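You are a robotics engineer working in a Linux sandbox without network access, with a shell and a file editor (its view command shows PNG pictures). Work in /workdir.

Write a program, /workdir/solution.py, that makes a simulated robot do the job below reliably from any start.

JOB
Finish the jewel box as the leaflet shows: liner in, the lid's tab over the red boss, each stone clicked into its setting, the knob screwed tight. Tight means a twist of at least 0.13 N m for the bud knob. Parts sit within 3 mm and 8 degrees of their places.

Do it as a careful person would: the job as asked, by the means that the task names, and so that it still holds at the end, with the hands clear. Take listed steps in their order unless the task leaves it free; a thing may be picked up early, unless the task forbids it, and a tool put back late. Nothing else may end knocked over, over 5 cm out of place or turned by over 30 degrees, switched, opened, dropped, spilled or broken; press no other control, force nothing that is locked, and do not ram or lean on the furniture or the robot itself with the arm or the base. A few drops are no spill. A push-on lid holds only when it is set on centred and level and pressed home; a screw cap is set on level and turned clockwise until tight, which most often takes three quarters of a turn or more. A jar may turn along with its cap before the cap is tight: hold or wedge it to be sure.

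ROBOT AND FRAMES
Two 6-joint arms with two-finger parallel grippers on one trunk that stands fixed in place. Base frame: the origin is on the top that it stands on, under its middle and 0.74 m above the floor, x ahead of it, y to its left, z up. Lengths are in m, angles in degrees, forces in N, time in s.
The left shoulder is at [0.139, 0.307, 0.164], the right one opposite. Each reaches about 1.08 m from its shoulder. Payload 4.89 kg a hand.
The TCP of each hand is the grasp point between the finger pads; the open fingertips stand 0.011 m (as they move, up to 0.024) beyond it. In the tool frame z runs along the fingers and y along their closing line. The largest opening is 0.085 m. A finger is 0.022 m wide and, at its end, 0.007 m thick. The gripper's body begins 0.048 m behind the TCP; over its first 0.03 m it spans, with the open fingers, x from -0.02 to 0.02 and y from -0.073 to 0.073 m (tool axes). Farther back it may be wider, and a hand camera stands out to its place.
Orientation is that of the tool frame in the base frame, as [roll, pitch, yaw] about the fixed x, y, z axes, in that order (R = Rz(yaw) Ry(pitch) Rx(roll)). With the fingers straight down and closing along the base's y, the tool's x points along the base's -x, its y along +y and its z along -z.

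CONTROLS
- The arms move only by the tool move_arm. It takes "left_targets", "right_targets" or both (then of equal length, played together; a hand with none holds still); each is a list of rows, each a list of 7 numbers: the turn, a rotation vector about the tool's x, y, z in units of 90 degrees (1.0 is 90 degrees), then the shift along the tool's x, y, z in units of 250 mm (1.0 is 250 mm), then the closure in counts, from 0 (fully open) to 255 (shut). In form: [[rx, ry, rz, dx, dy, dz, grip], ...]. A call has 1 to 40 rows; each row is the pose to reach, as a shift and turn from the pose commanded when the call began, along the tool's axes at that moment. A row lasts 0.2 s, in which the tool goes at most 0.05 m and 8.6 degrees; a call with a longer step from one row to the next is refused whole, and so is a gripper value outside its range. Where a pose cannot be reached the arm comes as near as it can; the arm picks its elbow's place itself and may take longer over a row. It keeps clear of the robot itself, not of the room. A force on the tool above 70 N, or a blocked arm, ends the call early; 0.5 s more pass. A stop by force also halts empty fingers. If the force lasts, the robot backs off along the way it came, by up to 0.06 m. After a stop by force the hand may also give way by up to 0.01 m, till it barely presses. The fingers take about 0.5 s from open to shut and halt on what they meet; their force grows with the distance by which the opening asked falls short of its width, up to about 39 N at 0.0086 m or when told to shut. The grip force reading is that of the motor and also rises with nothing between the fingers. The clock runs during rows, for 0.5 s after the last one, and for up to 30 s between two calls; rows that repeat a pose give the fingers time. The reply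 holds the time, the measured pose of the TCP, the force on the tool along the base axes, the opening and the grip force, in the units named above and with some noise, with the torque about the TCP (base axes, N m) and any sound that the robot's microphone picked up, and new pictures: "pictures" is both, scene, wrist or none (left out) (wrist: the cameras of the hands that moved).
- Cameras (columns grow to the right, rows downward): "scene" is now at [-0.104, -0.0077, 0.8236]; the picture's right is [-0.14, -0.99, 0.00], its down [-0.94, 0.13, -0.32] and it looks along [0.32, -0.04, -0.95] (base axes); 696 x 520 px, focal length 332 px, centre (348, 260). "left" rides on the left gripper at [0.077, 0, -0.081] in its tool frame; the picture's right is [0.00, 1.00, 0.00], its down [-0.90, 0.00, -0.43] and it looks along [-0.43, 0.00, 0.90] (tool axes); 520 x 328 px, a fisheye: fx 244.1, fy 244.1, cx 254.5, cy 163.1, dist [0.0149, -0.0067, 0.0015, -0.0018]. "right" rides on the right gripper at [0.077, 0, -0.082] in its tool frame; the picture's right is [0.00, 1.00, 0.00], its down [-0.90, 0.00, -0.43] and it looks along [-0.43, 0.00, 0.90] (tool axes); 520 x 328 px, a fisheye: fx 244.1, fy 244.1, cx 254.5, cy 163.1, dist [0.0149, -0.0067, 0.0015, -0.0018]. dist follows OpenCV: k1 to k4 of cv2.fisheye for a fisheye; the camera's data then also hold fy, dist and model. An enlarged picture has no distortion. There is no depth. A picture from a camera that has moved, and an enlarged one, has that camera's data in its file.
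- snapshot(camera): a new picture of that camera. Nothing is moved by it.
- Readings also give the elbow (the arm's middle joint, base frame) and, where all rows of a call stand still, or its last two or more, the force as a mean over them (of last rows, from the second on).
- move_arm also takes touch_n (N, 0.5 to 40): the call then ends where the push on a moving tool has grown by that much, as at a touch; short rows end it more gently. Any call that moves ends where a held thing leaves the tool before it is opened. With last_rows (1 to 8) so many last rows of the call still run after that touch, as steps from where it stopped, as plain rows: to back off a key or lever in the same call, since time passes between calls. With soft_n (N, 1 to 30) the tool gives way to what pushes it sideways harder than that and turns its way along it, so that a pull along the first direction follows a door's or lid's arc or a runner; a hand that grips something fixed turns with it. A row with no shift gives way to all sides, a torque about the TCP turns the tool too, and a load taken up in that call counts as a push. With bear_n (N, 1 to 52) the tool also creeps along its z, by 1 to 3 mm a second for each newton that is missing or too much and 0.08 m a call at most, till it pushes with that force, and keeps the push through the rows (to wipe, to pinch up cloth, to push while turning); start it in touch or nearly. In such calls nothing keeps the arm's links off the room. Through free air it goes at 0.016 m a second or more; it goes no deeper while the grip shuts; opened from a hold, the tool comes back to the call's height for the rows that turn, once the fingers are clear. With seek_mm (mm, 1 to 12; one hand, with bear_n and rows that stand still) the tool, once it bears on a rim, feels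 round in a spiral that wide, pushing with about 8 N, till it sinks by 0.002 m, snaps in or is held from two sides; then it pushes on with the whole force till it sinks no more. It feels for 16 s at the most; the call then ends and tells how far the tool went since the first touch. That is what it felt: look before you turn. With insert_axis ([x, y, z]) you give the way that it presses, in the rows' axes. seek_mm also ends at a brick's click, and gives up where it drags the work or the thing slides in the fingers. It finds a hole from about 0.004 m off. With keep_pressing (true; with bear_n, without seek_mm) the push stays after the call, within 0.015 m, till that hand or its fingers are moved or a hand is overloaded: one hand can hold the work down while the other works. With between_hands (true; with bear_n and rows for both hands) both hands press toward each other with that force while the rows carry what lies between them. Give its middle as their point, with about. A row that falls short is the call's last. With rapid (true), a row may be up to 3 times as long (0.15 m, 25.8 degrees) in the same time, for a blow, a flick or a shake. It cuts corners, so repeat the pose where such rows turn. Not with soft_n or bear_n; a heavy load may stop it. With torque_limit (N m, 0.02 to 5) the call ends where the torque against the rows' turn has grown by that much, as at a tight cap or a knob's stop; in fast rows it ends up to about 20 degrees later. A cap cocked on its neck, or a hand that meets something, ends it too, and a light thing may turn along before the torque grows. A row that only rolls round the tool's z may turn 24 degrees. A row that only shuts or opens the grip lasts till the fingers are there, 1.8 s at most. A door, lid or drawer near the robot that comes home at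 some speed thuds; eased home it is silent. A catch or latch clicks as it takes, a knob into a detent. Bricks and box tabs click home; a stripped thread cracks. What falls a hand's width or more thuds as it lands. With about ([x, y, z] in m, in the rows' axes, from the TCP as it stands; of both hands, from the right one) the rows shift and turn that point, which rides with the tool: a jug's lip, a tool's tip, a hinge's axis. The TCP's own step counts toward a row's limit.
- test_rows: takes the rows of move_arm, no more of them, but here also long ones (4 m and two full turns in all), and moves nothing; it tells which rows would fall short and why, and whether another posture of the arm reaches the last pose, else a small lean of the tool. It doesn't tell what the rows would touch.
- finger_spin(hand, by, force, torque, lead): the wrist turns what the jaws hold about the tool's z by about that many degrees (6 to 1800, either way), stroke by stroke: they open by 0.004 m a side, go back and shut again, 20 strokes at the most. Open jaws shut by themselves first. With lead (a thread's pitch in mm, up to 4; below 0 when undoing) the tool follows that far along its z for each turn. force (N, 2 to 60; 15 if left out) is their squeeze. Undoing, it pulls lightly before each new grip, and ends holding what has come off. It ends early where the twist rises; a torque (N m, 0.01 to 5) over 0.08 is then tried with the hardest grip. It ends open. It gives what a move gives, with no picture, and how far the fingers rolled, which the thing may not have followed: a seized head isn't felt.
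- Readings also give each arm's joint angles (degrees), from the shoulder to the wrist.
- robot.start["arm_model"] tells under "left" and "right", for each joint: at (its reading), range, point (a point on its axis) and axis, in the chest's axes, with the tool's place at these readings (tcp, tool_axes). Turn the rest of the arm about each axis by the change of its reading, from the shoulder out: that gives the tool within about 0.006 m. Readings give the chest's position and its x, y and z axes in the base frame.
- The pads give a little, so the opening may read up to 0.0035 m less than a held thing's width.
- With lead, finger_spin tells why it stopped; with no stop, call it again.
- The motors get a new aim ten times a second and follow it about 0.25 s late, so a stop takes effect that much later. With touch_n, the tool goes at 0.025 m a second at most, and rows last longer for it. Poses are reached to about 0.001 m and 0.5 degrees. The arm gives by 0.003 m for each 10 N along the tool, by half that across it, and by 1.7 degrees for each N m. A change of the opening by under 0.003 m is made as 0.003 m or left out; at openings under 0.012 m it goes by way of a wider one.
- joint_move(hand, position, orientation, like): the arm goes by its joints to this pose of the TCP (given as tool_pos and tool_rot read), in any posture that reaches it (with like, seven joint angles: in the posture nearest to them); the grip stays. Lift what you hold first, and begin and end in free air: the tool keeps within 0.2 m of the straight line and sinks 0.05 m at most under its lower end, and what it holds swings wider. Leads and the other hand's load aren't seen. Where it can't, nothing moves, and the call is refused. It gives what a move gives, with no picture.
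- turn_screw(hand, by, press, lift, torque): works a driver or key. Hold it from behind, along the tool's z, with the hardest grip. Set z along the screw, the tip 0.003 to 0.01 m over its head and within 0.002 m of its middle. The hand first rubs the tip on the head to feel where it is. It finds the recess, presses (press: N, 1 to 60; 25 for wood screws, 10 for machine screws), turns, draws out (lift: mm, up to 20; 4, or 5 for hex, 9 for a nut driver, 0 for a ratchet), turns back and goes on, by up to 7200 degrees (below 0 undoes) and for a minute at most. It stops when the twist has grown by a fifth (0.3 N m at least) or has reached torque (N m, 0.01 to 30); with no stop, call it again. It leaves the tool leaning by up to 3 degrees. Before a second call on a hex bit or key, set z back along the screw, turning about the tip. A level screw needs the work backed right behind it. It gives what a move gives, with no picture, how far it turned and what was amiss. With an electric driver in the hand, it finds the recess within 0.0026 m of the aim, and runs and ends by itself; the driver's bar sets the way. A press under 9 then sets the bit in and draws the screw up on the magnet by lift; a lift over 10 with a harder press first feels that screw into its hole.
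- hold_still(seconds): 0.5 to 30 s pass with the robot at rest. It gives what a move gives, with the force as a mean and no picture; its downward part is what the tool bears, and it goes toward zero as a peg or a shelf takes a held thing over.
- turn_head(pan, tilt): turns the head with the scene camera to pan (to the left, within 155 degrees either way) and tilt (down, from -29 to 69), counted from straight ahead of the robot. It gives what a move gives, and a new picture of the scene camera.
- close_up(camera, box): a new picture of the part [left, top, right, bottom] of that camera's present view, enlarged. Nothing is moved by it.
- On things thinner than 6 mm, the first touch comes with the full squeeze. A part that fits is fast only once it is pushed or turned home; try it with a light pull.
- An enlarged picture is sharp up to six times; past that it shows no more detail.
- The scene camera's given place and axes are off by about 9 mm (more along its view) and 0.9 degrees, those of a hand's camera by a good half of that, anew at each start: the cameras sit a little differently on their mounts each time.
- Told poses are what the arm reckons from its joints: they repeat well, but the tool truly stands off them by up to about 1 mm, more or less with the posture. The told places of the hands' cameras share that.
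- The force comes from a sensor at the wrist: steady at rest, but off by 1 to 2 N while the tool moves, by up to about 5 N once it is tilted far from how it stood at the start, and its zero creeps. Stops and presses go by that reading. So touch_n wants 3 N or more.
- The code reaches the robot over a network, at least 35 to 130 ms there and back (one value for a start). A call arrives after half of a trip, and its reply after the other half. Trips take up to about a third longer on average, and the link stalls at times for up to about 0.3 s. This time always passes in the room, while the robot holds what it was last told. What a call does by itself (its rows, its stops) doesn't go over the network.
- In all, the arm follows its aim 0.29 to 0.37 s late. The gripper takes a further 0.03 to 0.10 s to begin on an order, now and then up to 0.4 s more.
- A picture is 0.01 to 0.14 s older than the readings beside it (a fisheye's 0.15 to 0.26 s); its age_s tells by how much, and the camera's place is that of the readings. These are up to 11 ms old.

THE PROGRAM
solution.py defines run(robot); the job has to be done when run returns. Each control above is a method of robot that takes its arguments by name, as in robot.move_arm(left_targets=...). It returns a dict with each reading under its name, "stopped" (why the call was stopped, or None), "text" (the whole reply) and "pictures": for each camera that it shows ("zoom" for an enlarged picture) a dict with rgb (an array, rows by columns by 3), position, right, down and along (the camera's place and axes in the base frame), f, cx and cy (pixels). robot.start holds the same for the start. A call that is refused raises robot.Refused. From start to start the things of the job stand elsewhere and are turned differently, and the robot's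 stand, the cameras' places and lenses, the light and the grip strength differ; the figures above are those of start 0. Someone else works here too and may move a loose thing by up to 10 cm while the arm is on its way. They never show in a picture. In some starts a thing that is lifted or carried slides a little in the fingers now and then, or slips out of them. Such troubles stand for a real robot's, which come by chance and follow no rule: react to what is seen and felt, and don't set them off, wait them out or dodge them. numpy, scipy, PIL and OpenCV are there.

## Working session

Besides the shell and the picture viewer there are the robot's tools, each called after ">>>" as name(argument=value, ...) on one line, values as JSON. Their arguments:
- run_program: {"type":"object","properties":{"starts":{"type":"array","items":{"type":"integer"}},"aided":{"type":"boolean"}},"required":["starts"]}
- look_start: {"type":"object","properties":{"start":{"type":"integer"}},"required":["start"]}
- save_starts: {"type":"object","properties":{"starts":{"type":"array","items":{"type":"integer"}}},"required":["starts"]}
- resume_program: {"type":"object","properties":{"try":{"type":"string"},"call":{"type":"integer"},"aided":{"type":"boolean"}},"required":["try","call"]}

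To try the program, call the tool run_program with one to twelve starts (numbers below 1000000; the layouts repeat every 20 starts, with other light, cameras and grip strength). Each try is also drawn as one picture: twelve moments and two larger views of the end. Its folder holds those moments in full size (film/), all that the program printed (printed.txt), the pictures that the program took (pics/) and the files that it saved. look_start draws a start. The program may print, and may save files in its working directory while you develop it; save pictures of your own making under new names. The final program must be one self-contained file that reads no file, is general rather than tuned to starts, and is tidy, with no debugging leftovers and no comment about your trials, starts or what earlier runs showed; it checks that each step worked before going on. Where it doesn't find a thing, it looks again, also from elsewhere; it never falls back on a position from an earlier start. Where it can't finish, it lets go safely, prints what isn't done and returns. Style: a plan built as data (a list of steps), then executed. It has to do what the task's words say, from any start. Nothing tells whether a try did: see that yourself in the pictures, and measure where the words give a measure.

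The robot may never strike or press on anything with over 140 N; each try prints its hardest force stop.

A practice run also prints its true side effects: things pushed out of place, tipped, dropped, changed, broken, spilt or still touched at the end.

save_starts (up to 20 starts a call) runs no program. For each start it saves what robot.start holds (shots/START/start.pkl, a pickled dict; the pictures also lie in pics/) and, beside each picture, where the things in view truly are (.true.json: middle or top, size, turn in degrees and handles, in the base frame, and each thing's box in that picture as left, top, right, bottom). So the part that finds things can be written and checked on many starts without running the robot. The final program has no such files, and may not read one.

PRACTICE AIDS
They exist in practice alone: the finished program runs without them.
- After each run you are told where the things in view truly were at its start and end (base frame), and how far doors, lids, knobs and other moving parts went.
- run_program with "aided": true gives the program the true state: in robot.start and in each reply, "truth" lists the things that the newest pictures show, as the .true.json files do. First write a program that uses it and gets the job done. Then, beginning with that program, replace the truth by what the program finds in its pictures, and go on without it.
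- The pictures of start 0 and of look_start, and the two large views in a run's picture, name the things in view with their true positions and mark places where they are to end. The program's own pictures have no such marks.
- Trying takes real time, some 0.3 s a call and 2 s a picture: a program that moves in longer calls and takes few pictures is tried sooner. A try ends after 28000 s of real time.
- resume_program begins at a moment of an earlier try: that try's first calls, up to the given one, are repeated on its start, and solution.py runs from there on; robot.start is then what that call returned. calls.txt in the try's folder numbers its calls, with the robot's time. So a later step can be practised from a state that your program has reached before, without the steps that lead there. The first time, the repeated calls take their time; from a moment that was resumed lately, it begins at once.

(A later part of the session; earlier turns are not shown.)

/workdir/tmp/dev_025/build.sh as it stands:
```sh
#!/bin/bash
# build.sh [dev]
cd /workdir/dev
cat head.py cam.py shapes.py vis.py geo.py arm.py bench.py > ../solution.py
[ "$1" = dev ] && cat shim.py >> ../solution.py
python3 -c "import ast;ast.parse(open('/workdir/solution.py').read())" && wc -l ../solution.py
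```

```bash
cd /workdir && cat dev/build.sh && wc -l dev/*.py && cat dev/head.py dev/cam.py dev/shapes.py
```

```text
#!/bin/bash
# build.sh [dev [python settings for the drop hook]]
cd /workdir/dev
cat head.py cam.py shapes.py vis.py geo.py arm.py bench.py > ../solution.py
[ "$1" = dev ] && cat shim.py >> ../solution.py
[ -n "$2" ] && cat sab.py >> ../solution.py && echo "$2" >> ../solution.py
python3 -c "import ast;ast.parse(open('/workdir/solution.py').read())" && wc -l ../solution.py
   180 dev/arm.py
   443 dev/bench.py
    30 dev/cal0.py
    83 dev/cal1.py
   112 dev/cam.py
    17 dev/data.py
    47 dev/e1.py
    47 dev/e2.py
    26 dev/e3.py
    14 dev/e4.py
    44 dev/e5.py
    26 dev/e6.py
    47 dev/e7.py
    19 dev/evprobe.py
   131 dev/geo.py
    28 dev/head.py
   103 dev/kin.py
    37 dev/lib0.py
    64 dev/lib1.py
    56 dev/mkprobe.py
    13 dev/mont.py
    22 dev/p1.py
    16 dev/p2.py
    15 dev/rec.py
     9 dev/rep.py
    26 dev/sab.py
   132 dev/shapes.py
    78 dev/shim.py
    17 dev/t_cal.py
    14 dev/t_cal2.py
    15 dev/t_cal3.py
    35 dev/t_col.py
    14 dev/t_edge.py
    17 dev/t_feat.py
    38 dev/t_fit.py
    16 dev/t_geo.py
    11 dev/t_p1.py
    40 dev/t_shape.py
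     5 dev/t_show.py
     5 dev/t_show2.py
    47 dev/t_spot.py
    18 dev/t_tab.py
    16 dev/t_x.py
    17 dev/tri.py
   170 dev/vis.py
    34 dev/x_flip.py
    34 dev/x_flip2.py
  2428 total
"""Assembles the jewel box: liner, lid, eight stones, lotus collar and bud knob."""
import itertools
from contextlib import suppress
from dataclasses import dataclass, replace
from functools import cached_property

import cv2
import numpy as np
from scipy.ndimage import uniform_filter1d
from scipy.optimize import least_squares
from scipy.spatial.transform import Rotation

UP = np.array([0.0, 0.0, 1.0])
QUARTERS = (0, 90, -90, 180)


class Trouble(Exception):
    """A step did not go as it should."""


def turn_z(degrees):
    return Rotation.from_euler("z", degrees, degrees=True).as_matrix()


def wrap(degrees, period=360.0):
    return (degrees + period / 2) % period - period / 2


# ---------------------------------------------------------------- cameras

class View:
    """An enlarged picture. `fix` (turn and shift, camera axes) corrects the camera's told place."""

    def __init__(self, camera, picture, fix=np.zeros(6)):
        self.camera, self.picture = camera, picture
        told = np.column_stack([picture[name] for name in ("right", "down", "along")])
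        self.eye = np.array(picture["position"]) + told @ fix[3:]
        self.axes = told @ Rotation.from_rotvec(fix[:3]).as_matrix()
        self.focus, self.centre = picture["f"], np.array([picture["cx"], picture["cy"]])
        self.size = np.array(picture["rgb"].shape[1::-1])

    @cached_property
    def rgb(self):
        return cv2.GaussianBlur(self.picture["rgb"].astype(np.float32), (0, 0), 0.8) + 8.0

    @cached_property
    def tint(self):
        """Log of red/green, green/blue and brightness, each counted from the wood's."""
        red, green, blue = np.moveaxis(np.log(self.rgb), -1, 0)
        tint = np.dstack([red - green, green - blue, green])
        brown = np.hypot(tint[..., 0] - 0.3, tint[..., 1] - 0.35) < 0.25
        return tint - np.median(tint[brown] if brown.any() else tint[0], axis=0)

    @cached_property
    def wood(self):
        plain = (np.hypot(self.tint[..., 0], self.tint[..., 1]) < 0.18).astype(np.uint8)
        return cv2.morphologyEx(plain, cv2.MORPH_CLOSE, np.ones((5, 5))).astype(np.float32)

    def pixel(self, points):
        local = (points - self.eye) @ self.axes
        return self.centre + self.focus * local[..., :2] / np.maximum(local[..., 2:], 1e-3) - 0.5

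    def level(self, pixels, z=0.0):
        """Where the rays through these pixels meet the height z."""
        flat = (pixels + 0.5 - self.centre) / self.focus
        rays = flat @ self.axes[:, :2].T + self.axes[:, 2]
        return self.eye + rays * (z - self.eye[2]) / rays[..., 2:]

    def shows(self, pixels, border=2):
        return np.all((pixels >= border) & (pixels < self.size - border), axis=-1)


def sample(image, pixels):
    pixels = np.float32(pixels)
    return cv2.remap(image, pixels[..., 0], pixels[..., 1], cv2.INTER_LINEAR)


def summit(before, top, after):
    """Offset of a parabola's top from the middle one of three values."""
    return 0.5 * (before - after) / np.minimum(before - 2 * top + after, -1e-9)


def table_marks(view, grid):
    """The specks and scratches of the table as seen from above, and where they are in view."""
    pixels = view.pixel(grid)
    seen = np.float32(sample(view.wood, pixels) > 0.99)
    shade = sample(view.tint[..., 2], pixels) * seen
    fine, broad = (cv2.GaussianBlur(shade, (0, 0), s) / (cv2.GaussianBlur(seen, (0, 0), s) + 1e-6) for s in (1.1, 4))
    seen = cv2.erode(seen, np.ones((7, 7)))
    return (fine - broad) * seen, seen


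def match_marks(views, middle, reach, half, step=0.0007):
    """Rows of (view, other view, pixel, other pixel) for marks that two views share."""
    ticks = np.arange(-0.2, 0.2, step)
    grid = np.dstack([*np.meshgrid(middle[0] + ticks, middle[1] + ticks), np.zeros((len(ticks),) * 2)])
    maps = [table_marks(view, grid) for view in views]
    edge, matches = half + reach, []
    for i, j in itertools.combinations(range(len(views)), 2):
        (one, seen), (other, seen_too) = maps[i], maps[j]
        shared = cv2.blur(seen * seen_too, (2 * half + 1,) * 2) > 0.85
        shared = np.pad(shared[edge:-edge, edge:-edge], edge).astype(np.uint8)
        marks = cv2.goodFeaturesToTrack(one, 50, 0.02, 14, mask=shared, blockSize=9)
        for u, v in [] if marks is None else marks[:, 0].astype(int):
            likeness = cv2.matchTemplate(other[v - edge:v + edge + 1, u - edge:u + edge + 1],
                                         one[v - half:v + half + 1, u - half:u + half + 1], cv2.TM_CCOEFF_NORMED)
            _, best, _, (du, dv) = cv2.minMaxLoc(likeness)
            if best > 0.6 and 0 < du < 2 * reach and 0 < dv < 2 * reach:
                shift = np.array([du + summit(*likeness[dv, du - 1:du + 2]) - reach,
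                                  dv + summit(*likeness[dv - 1:dv + 2, du]) - reach, 0]) * step
                matches.append([i, j, *views[i].pixel(grid[v, u]), *views[j].pixel(grid[v, u] + shift)])
    return np.array(matches).reshape(-1, 6)


def calibrate(views, middle):
    """The fix for each camera that makes the table look the same in all these views."""
    cameras = sorted({view.camera for view in views})
    spread = np.tile([0.012, 0.012, 0.012, 0.005, 0.005, 0.012], len(cameras))

    def fixed(values):
        fixes = dict(zip(cameras, values.reshape(-1, 6)))
        return [View(view.camera, view.picture, fixes[view.camera]) for view in views]

    def gaps(values, matches):
        spots = np.array([view.level(matches[:, 2:].reshape(-1, 2, 2)) for view in fixed(values)])
        first, second, row = matches[:, 0].astype(int), matches[:, 1].astype(int), np.arange(len(matches))
        return (spots[first, row, 0] - spots[second, row, 1])[:, :2]

    values = 0 * spread
    for reach, half in ((56, 26), (6, 14)):
        matches = match_marks(fixed(values), middle, reach, half)
        for scale in (0.004, 0.001, 0.0003) if len(matches) else ():
            values = least_squares(lambda x: np.r_[gaps(x, matches).ravel(), 0.0003 * x / spread], values,
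                                   loss="cauchy", f_scale=scale, x_scale=spread).x
    agreeing = matches[np.linalg.norm(gaps(values, matches), axis=1) < 0.0006]
    if min(np.sum(agreeing[:, :2] == i) for i, view in enumerate(views) if view.camera != "scene") < 12:
        raise Trouble("the camera could not be calibrated on the table")
    return dict(zip(cameras, values.reshape(-1, 6)))


# ---------------------------------------------------------------- the things

QUARTER_TIP = Rotation.from_euler("y", 90, degrees=True).as_matrix()


def ring(degrees):
    return np.stack([np.cos(np.radians(degrees)), np.sin(np.radians(degrees)), np.zeros(np.shape(degrees))], axis=-1)


def solid(profile, corner=None):
    """Points on a convex body given by (half width, height) rings: round, or square with that corner radius."""
    around = ring(np.arange(0, 360, 7.5) + 3.75)
    if corner is None:
        return np.vstack([around * half + z * UP for half, z in profile])
    return np.vstack([np.sign(around) * (half - corner) + around * corner + z * UP for half, z in profile])


@dataclass(frozen=True, eq=False)
class Kind:
    """Measures count from the middle of the underside; x runs toward the boss or tab, or along the ridge."""
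    name: str
    colour: str
    body: np.ndarray    # points of the convex body that gives its outline
    blocks: tuple       # the room that it takes up, as blocks of (x, half width, corner radius, top)
    repeats: float      # the turn after which it looks the same; 0 for a round thing
    grip: float = 0.0   # its width between the pads
    tips: float = 0.0   # the height of the fingertips when it is gripped
    ways: int = 1       # how many ways of lying a picture can tell apart: upright, on its side, upside down
    righted: "Kind" = None  # for a part that has tipped over: what a quarter turn back makes of it

    @property
    def half(self):
        return self.body[:, :2].max()

    @property
    def large(self):
        return self.half > 0.03

    @property
    def top(self):
        return self.body[:, 2].max()

    @property
    def upright(self):
        return self.righted.upright if self.righted else self

    @cached_property
    def tipped(self):
        """The same part after a quarter turn that takes its top to +x."""
        body = (self.body - self.top / 2 * UP) @ QUARTER_TIP.T
        body[:, 2] -= body[:, 2].min()
        repeats = self.upright.repeats if self.righted else 360
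        half = body[:, :2].max()
        return replace(self, body=body, blocks=((0, half, 0 if repeats else half, body[:, 2].max()),),
                       repeats=repeats, righted=self)

    @property
    def rests(self):
        return [self.upright, self.upright.tipped, self.upright.tipped.tipped][:self.ways]


DOME = solid([(0.0089, 0.0005), (0.0089, 0.0106), (0.008, 0.0123), (0.0062, 0.0135), (0.001, 0.015)])
CUSHION = solid([(0.008, 0), (0.00885, 0.001), (0.00885, 0.0126), (0.0077, 0.0138)], 0.002)
BUD = solid([(0.011, 0), (0.0129, 0.0025), (0.0129, 0.0125), (0.0102, 0.0178), (0.0025, 0.028)])

BOX = Kind("box", "gold", solid([(0.0636, 0), (0.0636, 0.0396)], 0.002), ((0, 0.065, 0, 0.04),), 360)
LINER = Kind("liner", "red", solid([(0.0589, 0.003), (0.0589, 0.0052)], 0.001),
             ((0, 0.06, 0, 0.026),), 180, 0.016, 0.01)
LID = Kind("lid", "gold", solid([(0.0659, 0.0056), (0.0659, 0.0085)], 0.0005),
           ((0, 0.066, 0, 0.011), (0.066, 0.016, 0, 0.009), (0, 0.012, 0.012, 0.04)), 360, 0.024, 0.012)
TURQUOISE = Kind("turquoise stone", "turquoise", CUSHION, ((0, 0.009, 0, 0.015),), 90, 0.018, 0.005, 2)
CORAL = Kind("coral stone", "red", DOME, ((0, 0.009, 0.009, 0.015),), 0, 0.018, 0.005, 3)
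LAPIS = Kind("lapis stone", "blue", DOME, ((0, 0.009, 0.009, 0.015),), 0, 0.018, 0.005, 3)
COLLAR = Kind("lotus collar", "copper", solid([(0.0167, 0), (0.0171, 0.0065), (0.008, 0.008)]),
              ((0, 0.017, 0.017, 0.008),), 0, 0.034, 0.0015, 2)
KNOB = Kind("bud knob", "gold", BUD, ((0, 0.013, 0.013, 0.028),), 0, 0.026, 0.0035, 2)


@dataclass(eq=False)
class Thing:
    """A thing of some kind, or a bare frame, and where it is."""
    kind: Kind
    at: np.ndarray
    axes: np.ndarray
    clarity: float = 0.0    # the share of its outline that a picture showed

    @property
    def yaw(self):
        return np.degrees(np.arctan2(self.axes[1, 0], self.axes[0, 0]))

    @property
    def on_table(self):
        return self.at[2] < 0.002

    def point(self, local):
        return self.at + np.asarray(local) @ self.axes.T

    def local(self, points):
        return (points - self.at) @ self.axes

    def turned(self, degrees):
        return replace(self, axes=self.axes @ turn_z(degrees))

    def righted(self):
        """The tipped thing, described as the kind that a quarter turn back makes of it."""
        axes, kind = self.axes @ QUARTER_TIP, self.kind.righted
        return Thing(kind, self.point(self.kind.top / 2 * UP) - kind.top / 2 * axes[:, 2], axes, self.clarity)

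    def seen_from(self, frame):
        return replace(self, at=frame.local(self.at), axes=frame.axes.T @ self.axes)

    def carried_by(self, frame):
        return replace(self, at=frame.point(self.at), axes=frame.axes @ self.axes)

    def gap(self, points):
        """How far these points are from it, or from the space under it."""
        local, gaps = self.local(points), []
        for x, half, corner, top in self.kind.blocks:
            beyond = np.maximum(np.abs(local[..., :2] - [x, 0]) - half + corner, 0)
            aside = np.maximum(np.linalg.norm(beyond, axis=-1) - corner, 0)
            gaps.append(np.hypot(aside, np.maximum(local[..., 2] - top, 0)))
        return np.min(gaps, axis=0)



def apart(one, other):
    return np.linalg.norm(one.at - other.at)


def clearest(things):
    return max(things, key=lambda thing: thing.clarity, default=None)
```

```bash
cd /workdir && cat dev/vis.py
```

```text
# ---------------------------------------------------------------- finding things

# How red/green and green/blue change from the surroundings to each colour. Copper's depends on the light.
TOWARD = {"turquoise": (-1.0, 0.0), "blue": (0.0, -1.0), "red": (0.9, -0.4), "gold": (0.0, 1.0)}
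# How freely a thing may shift along and turn about x, y and z.
ON_TABLE = np.array([0.01, 0.01, 1e-5, 1e-5, 1e-5, 0.3])
IN_HAND = np.array([0.01, 0.01, 0.01, 1e-5, 1e-5, 0.3])


def outline(view, thing, count=120):
    """Points of the thing (in its own frame) along its outline in the picture, with the outward normals."""
    body = thing.kind.body
    pixels = view.pixel(thing.point(body))
    start = cv2.convexHull(np.float32(pixels), returnPoints=False)[:, 0]
    end = np.roll(start, -1)
    sides = pixels[end] - pixels[start]
    lengths = np.linalg.norm(sides, axis=1)
    along = np.interp(np.linspace(0, lengths.sum(), count, endpoint=False), np.r_[0, lengths.cumsum()], range(len(start) + 1))
    side, share = along.astype(int), (along % 1)[:, None]
    normals = sides[side][:, ::-1] * [1, -1] / lengths[side, None]
    return body[start[side]] * (1 - share) + body[end[side]] * share, normals


def find_edges(view, colour, pixels, normals, reach):
    """How far along each normal the colour ends, and how clearly. Shadows keep the hue, so they leave no edge."""
    steps = np.arange(-reach - 1.5, reach + 1.6, 0.5)
    lines = pixels[:, None] + steps[:, None] * normals[:, None]
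    rgb = sample(view.rgb, lines)
    inner, outer = rgb[:, :-4], rgb[:, 4:]
    change = inner[..., :2] * outer[..., 1:] - inner[..., 1:] * outer[..., :2]
    level = (inner[..., :2] + outer[..., :2]) * (inner[..., 1:] + outer[..., 1:]) / 4 + 1
    hue = sample(view.tint, lines)[:, :-4, :2]
    toward = TOWARD.get(colour) or hue / np.maximum(np.linalg.norm(hue, axis=2, keepdims=True), 0.12)
    strength = (change / level * toward).sum(axis=2)
    rank = strength[:, 1:-1]
    if colour == "gold":  # a gleam along the edge looks like an edge too: take the outermost
        peak = (rank > 0.07) & (rank >= strength[:, :-2]) & (rank >= strength[:, 2:])
        rank = np.where(peak & (hue[:, 1:-1, 1] > 0.15), 100 + steps[3:-3], rank)
    row, best = np.arange(len(pixels)), rank.argmax(axis=1) + 1
    scale = (toward / level)[row, best]
    around = [(change[row, best + k] * scale).sum(axis=1) for k in (-1, 0, 1)]
    return steps[best + 2] + 0.5 * np.clip(summit(*around), -2, 2), around[1] * view.shows(pixels, 4)


def fit(view, thing, spread=ON_TABLE, reach=0.005):
    """Lays the thing's outline on the picture's edges."""
    def moved(change):
        return Thing(thing.kind, thing.at + change[:3], Rotation.from_rotvec(change[3:]).as_matrix() @ thing.axes)

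    widest = reach * view.focus / ((thing.at - view.eye) @ view.axes[:, 2])
    change = np.zeros(6)
    for span in np.ceil(np.maximum([widest, widest / 2, widest / 4, 3, 3], 3)):
        points, normals = outline(view, moved(change))
        pixels = view.pixel(moved(change).point(points))
        offset, strength = find_edges(view, thing.kind.colour, pixels, normals, span)
        weight = np.clip(strength / 0.15, 0, 1) ** 2

        def misses(x):
            return ((view.pixel(moved(x).point(points)) - pixels) * normals).sum(axis=1) - offset

        for _ in range(4):
            miss = misses(change)
            slope = np.column_stack([misses(change + 1e-5 * unit) - miss for unit in np.eye(6)]) / 1e-5
            trust = weight / (1 + (miss / (0.2 * span)) ** 2) / 10
            change = change - np.linalg.solve(slope.T * trust @ slope + np.diag(spread ** -2.0),
                                              slope.T @ (trust * miss) + change / spread ** 2)
    return replace(moved(change), clarity=np.mean((strength > 0.05) & (np.abs(misses(change)) < 1.2)))


def colour_mask(tint, colour):
    red, yellow, light = np.moveaxis(tint, -1, 0)
    glare = (light > 0.3) & (np.hypot(red, yellow) > 0.12) & (red > -0.4)
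    return {"turquoise": red < -0.4,
            "blue": yellow < -0.6,
            "red": (red > 0.3) & (yellow < 0.4 * red),
            "gold": (yellow > 0.17) & (yellow > 1.2 * red) & (red > -0.4),
            "copper": (red > 0.12) & (yellow > 0.3 * red) & (yellow < 1.2 * red) | glare}[colour]


def patch(view, thing, xs, ys, zs):
    """The tints on a flat grid of the thing's own points."""
    points = np.stack(np.meshgrid(xs, ys, zs, indexing="ij"), axis=-1).squeeze()
    return sample(view.tint, view.pixel(thing.point(points)))


def shows_tab(view, lid):
    tab, *beside = (np.median(patch(view, lid, np.linspace(0.071, 0.078, 5), y + np.linspace(-0.008, 0.008, 9), 0.0075),
                              axis=(0, 1)) for y in (0, -0.03, 0.03))
    redder, _, brighter = tab - np.max(beside, axis=0)
    return max(redder, 0.3 * brighter) - 0.15


def shows_boss(view, box):
    tints = patch(view, box, 0.067, np.linspace(-0.005, 0.005, 9), np.linspace(0.01, 0.03, 9))
    return colour_mask(tints, "red").mean() - 0.15


def shows_ridge(view, liner):
    light = patch(view, liner, np.linspace(-0.04, 0.04, 41), np.linspace(-0.04, 0.04, 41), 0.02)[..., 2]
    return np.abs(np.diff(light.mean(axis=0))).sum() - np.abs(np.diff(light.mean(axis=1))).sum()


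def facing(view, thing, shows_mark):
    """The square thing, turned so that its x lies on the mark; None if no mark shows."""
    best = max((thing.turned(quarter) for quarter in QUARTERS), key=lambda turned: shows_mark(view, turned))
    return best if shows_mark(view, best) > 0 else None


def with_petal_ahead(view, collar):
    """The collar, turned so that its x lies on one of its twelve petals."""
    angles = np.arange(0, 360, 2.5)
    pixels, beyond = (view.pixel(collar.point(ring(angles) * radius + 0.007 * UP)) for radius in (0.0168, 0.0178))
    normals = (beyond - pixels) / np.linalg.norm(beyond - pixels, axis=1, keepdims=True)
    offset, strength = find_edges(view, collar.kind.colour, pixels, normals, 4)
    ripple = (offset - uniform_filter1d(offset, 12, mode="wrap")) * np.clip(strength / 0.15, 0, 1)
    return collar.turned(np.angle(ripple @ np.exp(12j * np.radians(angles)), deg=True) / 12)


def guesses(view, kind, z):
    """A rough place for each patch of the kind's colour that has about its size, if it stands at height z."""
    mask = colour_mask(view.tint, kind.colour) | (kind is BOX and colour_mask(view.tint, LINER.colour))
    closing = np.ones((7, 7) if kind.upright in (LINER, COLLAR) else (3, 3))
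    mask = cv2.morphologyEx(mask.astype(np.uint8), cv2.MORPH_CLOSE, closing)
    for blob in cv2.findContours(mask, cv2.RETR_LIST, cv2.CHAIN_APPROX_NONE)[0]:
        hull = cv2.convexHull(blob)[:, 0]
        if len(hull) < 4 or cv2.contourArea(blob, oriented=True) > 0:
            continue
        level = z + kind.top * (1 if kind.upright.repeats else 0.5)
        (x, y), _, angle = cv2.minAreaRect(np.float32(view.level(hull, level)[:, :2] * 1000))
        for turn in [0] if kind.large else range(0, kind.repeats or 1, 30):
            thing = Thing(kind, np.array([x / 1000, y / 1000, z]), turn_z(angle + turn))
            drawn = cv2.convexHull(np.float32(view.pixel(thing.point(kind.body))))
            if 0.65 < cv2.contourArea(hull) / cv2.contourArea(drawn) < 1.5:
                yield thing


def on_wood(view, thing):
    around = ring(np.arange(0, 360, 5)) * (1.45 * thing.kind.half + 0.008)
    return sample(view.wood, view.pixel(thing.point(around))[None]).mean() > 0.3


def looks_lined(view, thing):
    middle = np.linspace(-0.03, 0.03, 13)
    return colour_mask(patch(view, thing, middle, middle, 0.01), LINER.colour).mean() > 0.6


def spot(view, kind, z=0.0):
    """All things of this kind that the picture shows standing at height z; some more than once."""
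    for guess in guesses(view, kind, z):
        thing = fit(view, guess, reach=0.003 + 0.08 * kind.half)
        if thing.clarity < (0.25 if kind.large else 0.45):
            continue
        if kind is LID:
            thing = not looks_lined(view, thing) and facing(view, thing, shows_tab)
        elif kind is LINER:
            thing = facing(view, thing, shows_ridge)
        if thing:
            yield thing


def settle(views, part):
    """The way of lying that agrees best with all these views; in doubt, the part's present one."""
    def follow(thing, favour=0.0):
        fits = list(itertools.accumulate(views, lambda last, view: fit(view, last, reach=0.004), initial=thing))[1:]
        scatter = max(apart(one, other) for one in fits for other in fits)
        return replace(fits[-1], clarity=np.mean([fitted.clarity for fitted in fits]) - 100 * scatter + favour)

    others = [follow(Thing(rest, part.at, turn_z(yaw))) for rest in part.kind.rests for yaw in range(0, rest.repeats or 1, 30)]
    return clearest([follow(part, favour=0.08), *others])
```

```bash
cd /workdir && cat dev/geo.py dev/arm.py
```

```text
# ---------------------------------------------------------------- the arms' geometry
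# A pose is (x, y, z, yaw, lean): the TCP, the heading of the hand camera and the tilt about the closing line.

MIRROR = {"right": np.array([1.0, 1.0, 1.0]), "left": np.array([1.0, -1.0, 1.0])}
SHOULDER = np.array([0.06, -0.42, 0.164])   # of the right arm; the left arm is its mirror image
JOINT_RANGE = np.array([[-168, -93, 4, -64, -168, -171], [168, 110, 149, 271, 168, 171]])
# The camera mast, its plinth, and the arms' columns and feet, as (one end, other end, radius to keep clear).
POSTS = [((0, 0, 0.12), (-0.16, 0, 0.8), 0.018), ((0, 0, 0), (0, 0, 0.03), 0.055), ((0, 0, 0), (0, 0, 0.08), 0.04),
         *[((0.06, y, 0), (0.06, y, 0.18), 0.093) for y in (0.42, -0.42)],
         *[((0.06, y, 0.035), (0.06, y, 0.06), 0.107) for y in (0.42, -0.42)]]


def tool_axes(poses):
    poses = np.asarray(poses)
    return Rotation.from_euler("xyz", poses[..., [4, 4, 3]] * [0, 1, 1] + [180, 0, 0], degrees=True).as_matrix()


def raised(poses, by):
    """The poses higher up; a leaning hand also draws back, away from what made it lean."""
    yaw, lean = np.radians(poses[..., 3]), poses[..., 4]
    back = 0.7 * np.clip(by, 0, 0.04) * np.sign(lean) * (np.abs(lean) > 5)
    return poses + np.stack([back * np.cos(yaw), back * np.sin(yaw), by + 0 * yaw, 0 * yaw, 0 * yaw], axis=-1)


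def tip_reach(opening):
    """How far the fingertips stand beyond the TCP."""
    return np.interp(opening, [0.018, 0.034, 0.044, 0.085], [0.0243, 0.0232, 0.022, 0.011])


def solve_arm(hand, poses):
    """The joint angles for these poses (NaN out of reach), and points along the forearm and wrist."""
    def dot(one, other):
        return np.sum(one * other, axis=1, keepdims=True)

    x, _, z = np.moveaxis(tool_axes(poses), -1, 0) * MIRROR[hand]
    centre = poses[:, :3] * MIRROR[hand] - 0.242 * z - SHOULDER
    with np.errstate(invalid="ignore"):
        swing = np.arctan2(centre[:, 1:2], centre[:, :1]) - np.arcsin(0.134 / np.hypot(centre[:, :1], centre[:, 1:2]))
        out = np.hstack([np.cos(swing), np.sin(swing), 0 * swing])
        side = np.cross(UP, out)
        nod = np.arccos(dot(z, side))
        link = np.cross(z, side) / np.sin(nod)
        wrist = centre - 0.1 * link - 0.134 * side
        bend = np.arccos((dot(wrist, wrist) - 0.425 ** 2 - 0.392 ** 2) / (2 * 0.425 * 0.392))
    lift = np.arctan2(dot(wrist, out), wrist[:, 2:]) - np.arctan2(0.392 * np.sin(bend), 0.425 + 0.392 * np.cos(bend))
    pitch = (lift + bend - np.arctan2(-link[:, 2:], dot(link, out)) + 1.3) % (2 * np.pi) - 1.3
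    roll = np.arctan2(-dot(x, np.cross(z, link)), -dot(x, link))
    elbow = 0.425 * (np.sin(lift) * out + np.cos(lift) * UP)
    links = np.vstack([np.linspace(elbow, wrist, 12), np.linspace(wrist, wrist + 0.134 * side, 4),
                       np.linspace(centre - 0.12 * link, centre, 5)])
    return np.degrees(np.hstack([swing, lift, bend, pitch, nod, roll])), (links.swapaxes(0, 1) + SHOULDER) * MIRROR[hand]


def unwound(hand, poses):
    """The poses with their yaw counted the way that the last joint has to turn to get there."""
    poses = np.array(poses)
    joints, _ = solve_arm(hand, poses)
    wound = np.nan_to_num(MIRROR[hand][1] * (180 + joints[:, 0] - joints[:, 5]))
    poses[:, 3] = wound + wrap(poses[:, 3] - wound)
    return poses


def folded(hand, swing):
    """The pose of the arm drawn in, with its first joint at this angle."""
    place = SHOULDER + turn_z(swing) @ [0.345, 0.134, 0.334]
    return np.r_[place * MIRROR[hand], (180 + swing) * MIRROR[hand][1], 0]


def hand_balls(opening, load=None):
    """Balls (x, y, z, radius) in the tool frame that cover the hand and what it holds."""
    half, tip = opening / 2, tip_reach(opening)
    finger = [(x, half + 0.0035, tip - 0.0035, 0.0045) for x in (-0.007, 0, 0.007)]
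    finger += [(x, half + 0.007, tip - back, 0.008) for x in (-0.004, 0.004) for back in (0.014, 0.028)]
    finger += [(0, half + 0.012, tip - 0.044, 0.015), (0, 0.03 + 0.4 * half, -0.045, 0.019),
               (0, 0.04 + 0.25 * half, -0.065, 0.022)]
    body = [(0, 0, z, 0.04) for z in np.linspace(-0.09, -0.26, 6)] + [(0.05, 0, -0.1, 0.025), (0.078, 0, -0.095, 0.025)]
    balls = np.vstack([finger, np.multiply(finger, [1, -1, 1, 1]), body])
    if load:
        underside = [(x + half * u, half * v, 0) for x, half, _, _ in load.kind.blocks[:2]
                     for u, v in itertools.product(np.linspace(-1, 1, 7 if half > 0.03 else 3), repeat=2)]
        balls = np.vstack([balls, np.c_[load.point(underside), np.zeros(len(underside))]])
    return balls


def ball_centres(poses, balls):
    return poses[:, None, :3] + balls[:, :3] @ tool_axes(poses).swapaxes(1, 2)


def room_among(things, poses, balls):
    """The least clearance between the hand and these things at each pose."""
    centres = ball_centres(poses, balls)
    return np.min([(thing.gap(centres) - balls[:, 3] - 0.001).min(axis=1) for thing in things]
                  + [np.ones(len(poses))], axis=0)


def room(hand, poses, balls):
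    """The least clearance of arm and hand from the table and the robot at each pose; negative where it cannot be."""
    joints, links = solve_arm(hand, poses)
    centres, radii = np.hstack([ball_centres(poses, balls), links]), np.r_[balls[:, 3], np.full(links.shape[1], 0.04)]
    gaps = [(centres[..., 2] - radii)[:, radii > 0.01], links[..., 2] - 0.08]
    for start, end, radius in POSTS:
        post, offsets = np.subtract(end, start), centres - start
        along = np.clip(offsets @ post / (post @ post), 0, 1)
        gaps.append(np.linalg.norm(offsets - along[..., None] * post, axis=-1) - radii - radius)
    possible = np.all((joints > JOINT_RANGE[0]) & (joints < JOINT_RANGE[1]), axis=1)
    return np.where(possible, np.hstack(gaps).min(axis=1), -1.0)


def trace(corners, stride=0.04):
    """Poses at most a row apart, from the first corner (left out) through all the others."""
    poses = []
    for start, end in zip(corners, corners[1:]):
        steps = max(np.linalg.norm((end - start)[:3]) / stride, np.linalg.norm((end - start)[3:]) / 8)
        poses += list(np.linspace(start, end, int(np.ceil(steps)) + 1)[1:])
    return np.array(poses or corners[-1:])


def routes(start, goal):
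    """Corners of ways that lead up, across and down: first the low straight ones, then those with a halt to turn."""
    def at_least(level, pose):
        return raised(pose, max(level - pose[2], 0))

    for level in (0.065, 0.09, 0.115, 0.15):
        yield [start, at_least(level, start), at_least(level, goal), goal]
    halts = np.array(list(itertools.product((0.14, 0.22, 0.32), (-0.25, -0.12, 0, 0.12, 0.25))))
    for halt in sorted(halts, key=lambda xy: np.linalg.norm(xy - start[:2]) + np.linalg.norm(xy - goal[:2])):
        for level, shares in itertools.product((0.09, 0.14), ((0, 1), (0, 0), (1, 1), (0.5, 0.5))):
            turns = [np.r_[halt, level, start[3:] + share * (goal - start)[3:]] for share in shares]
            yield [start, at_least(level, start), *turns, at_least(level, goal), goal]



# ---------------------------------------------------------------- one arm

NEAR, WIDE = [130, 10, 380, 260], [110, 0, 400, 240]    # parts of a hand camera's picture
# Poses of the right hand from which the table is seen from four sides and two heights.
CALIBRATION = np.array([(0.21, 0.10, 0.11, 110, 0), (0.15, 0.10, 0.19, 200, 0),
                        (0.15, 0.18, 0.11, 290, 0), (0.21, 0.18, 0.19, 380, 0)])


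class Arm:
    def __init__(self, robot, hand):
        self.robot, self.hand, self.reply = robot, hand, robot.start
        self.aim = self.pose    # the pose last commanded; rows count from it
        self.opening = 0.085    # as asked of the fingers
        self.load = None        # the held thing, in the tool frame
        self.width = 0.0        # at which it is held
        self.heard = ""
        self.mount = None       # the camera's told place in the tool frame
        self.fix = None         # how the camera truly sits there

    def read(self, name):
        return self.reply[f"{self.hand}_{name}"]

    @property
    def tool(self):
        axes = Rotation.from_euler("xyz", self.read("tool_rot"), degrees=True).as_matrix()
        return Thing(None, np.array(self.read("tool_pos")), axes)

    @property
    def pose(self):
        _, lean, yaw = self.read("tool_rot")
        return np.r_[self.read("tool_pos"), yaw, lean]

    @property
    def held(self):
        return self.load.carried_by(self.tool)

    def rows(self, poses):
        """The argument of move_arm that takes this hand through the poses."""
        axes = tool_axes(self.aim)
        turns = Rotation.from_matrix(axes.T @ tool_axes(poses)).as_rotvec(degrees=True) / 90
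        for before, turn in zip(turns, turns[1:]):
            if before @ turn < -1:  # past half a turn, keep counting the same way round
                turn *= 1 - 4 / np.linalg.norm(turn)
        closure = np.interp(self.opening, [0, 0.018, 0.032, 0.052, 0.0852], [255, 200, 160, 100, 0]).round()
        rows = np.c_[turns, (poses[:, :3] - self.aim[:3]) @ axes / 0.25, np.full(len(poses), closure)]
        return {f"{self.hand}_targets": rows.tolist()}

    def send(self, poses, **options):
        """Runs these poses as rows and tells whether the hand got to the last one."""
        self.reply = self.robot.move_arm(**self.rows(poses), **options)
        self.heard += self.reply.get("heard", "")
        arrived = not self.reply["stopped"] and np.linalg.norm((self.pose - poses[-1])[:3]) < 0.005
        self.aim = poses[-1] if arrived else self.pose
        if self.load:
            self.feel_load()
        return arrived

    def feel_load(self):
        """Fingers that have closed further have lost their load, or it hangs lower now."""
        load, before, self.width = self.load, self.width, self.read("width")
        if self.width < 0.003:
            self.load = None
            raise Trouble(f"the {load.kind.name} slipped out of the fingers")
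        if self.width < before - 0.003:
            self.load = replace(load, at=load.at + [0, 0, 0.02])
            raise Trouble(f"the {load.kind.name} hangs by its top")

    def stay(self, rows=2, **options):
        self.send(np.array([self.aim] * rows), **options)

    def move(self, *corners):
        poses = trace(unwound(self.hand, [self.aim, *corners]))
        for first in range(0, len(poses), 20):
            if not self.send(poses[first:first + 20]):
                raise Trouble(f"the {self.hand} hand was stopped on its way")

    def lower(self, *corners, touch=4):
        """Feels its way down along these corners and tells whether it met nothing."""
        return self.send(trace(unwound(self.hand, [self.aim, *corners]), 0.005), touch_n=touch)

    def press(self, force, **options):
        """Pushes down with this force, and gives the height of the TCP while it does."""
        self.stay(5, bear_n=force, **options)
        self.ease_off(force)
        return self.aim[2]

    def ease_off(self, force):
        """Takes a push back, so that the hand does not sink when it opens."""
        pressed = self.pose
        self.aim = raised(pressed, -0.0003 * force)
        self.move(pressed)

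    def grip(self, opening):
        self.opening = opening
        self.stay()

    def take(self, thing):
        self.grip(0)
        self.width = self.read("width")
        if self.width < 0.005:
            raise Trouble(f"the fingers did not get the {thing.kind.name}")
        self.load = thing.seen_from(self.tool)

    def spin(self, by):
        """Turns what the fingers hold along its thread, and tells whether the twist rose."""
        self.reply = self.robot.finger_spin(hand=self.hand, by=by, force=20, torque=0.06, lead=np.sign(by) * 1.0)
        self.aim, self.opening = self.pose, self.read("width")
        return bool(self.reply["stopped"])

    def let_go(self, play=0.01):
        self.load = None
        if self.opening == 0:
            self.grip(max(self.read("width"), 0.018) + play)

    def rise(self):
        """Draws the hand up into free air. There a move by the joints makes the aim exact again."""
        self.move(raised(self.aim, 0.05))
        self.jump(self.aim)

    def travel(self, goal, things, opening=None, then=None):
        """Goes to the goal by a clear way, if there is one and it can go straight on to `then`; tells if it did."""
        if opening and not self.load:
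            self.opening = opening
        balls = hand_balls(self.load.kind.grip if self.load else self.opening, self.load)
        start, goal, last = unwound(self.hand, [self.aim, goal, goal if then is None else then])
        least = np.clip(room(self.hand, np.array([start, goal]), balls).min() - 0.002, -0.01, 0.008)
        clear = (corners for corners in routes(start, goal)
                 if room(self.hand, trace(corners[1:], 0.01), balls).min() >= least
                 and room_among(things, trace(corners[1:-1], 0.01), balls).min() > 0.013)
        for corners in itertools.islice(clear, 3):
            poses = trace(corners + [last])
            if "every row is in reach" in self.robot.test_rows(**self.rows(poses[::-(len(poses) // 40 + 1)][::-1]))["text"]:
                self.move(*corners[1:])
                return True
        return False

    def jump(self, pose):
        """Goes to the pose by the joints."""
        joints = np.insert(solve_arm(self.hand, pose[None])[0], 2, 0)
        self.reply = self.robot.joint_move(hand=self.hand, position=pose[:3].tolist(), like=joints.tolist(),
                                           orientation=[180, float(pose[4]), float(wrap(pose[3]))])
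        self.aim = pose
        if np.linalg.norm((self.pose - pose)[:3]) > 0.005:
            self.aim = self.pose
            raise Trouble(f"the {self.hand} arm could not swing round")

    def park(self):
        """Draws the arm in and swings it round its column, out of the other arm's way."""
        if self.aim[2] < 0.15:
            self.move(raised(self.aim, 0.16 - self.aim[2]))
        for swing in (min(self.read("joint angles")[0], 10), -70, -150):
            self.jump(folded(self.hand, swing))

    def unpark(self):
        for swing in (-70, 10):
            self.jump(folded(self.hand, swing))

    def picture(self, box):
        self.stay()
        return self.robot.close_up(camera=self.hand, box=box)["pictures"]["zoom"]

    def look(self, box=NEAR):
        """A view whose place is counted from the TCP's reading, so that the two agree."""
        picture = self.picture(box)
        return View(self.hand, dict(picture, position=self.tool.point(self.mount)), self.fix)

    def calibrate(self, other_views):
        """Finds how the hand camera sits; gives the fixes for it and for the cameras of the other views."""
        side = MIRROR[self.hand][1]
        poses, views, mounts = CALIBRATION * [1, side, 1, side, 1], [], []
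        for pose in poses:
            if not self.travel(pose, [], 0.085):
                raise Trouble("the hand cannot look round the table")
            views.append(View(self.hand, self.picture(WIDE)))
            mounts.append(self.tool.local(views[-1].eye))
        fixes = calibrate(views + other_views, poses.mean(axis=0))
        self.mount, self.fix = np.mean(mounts, axis=0), fixes[self.hand]
        return fixes
```

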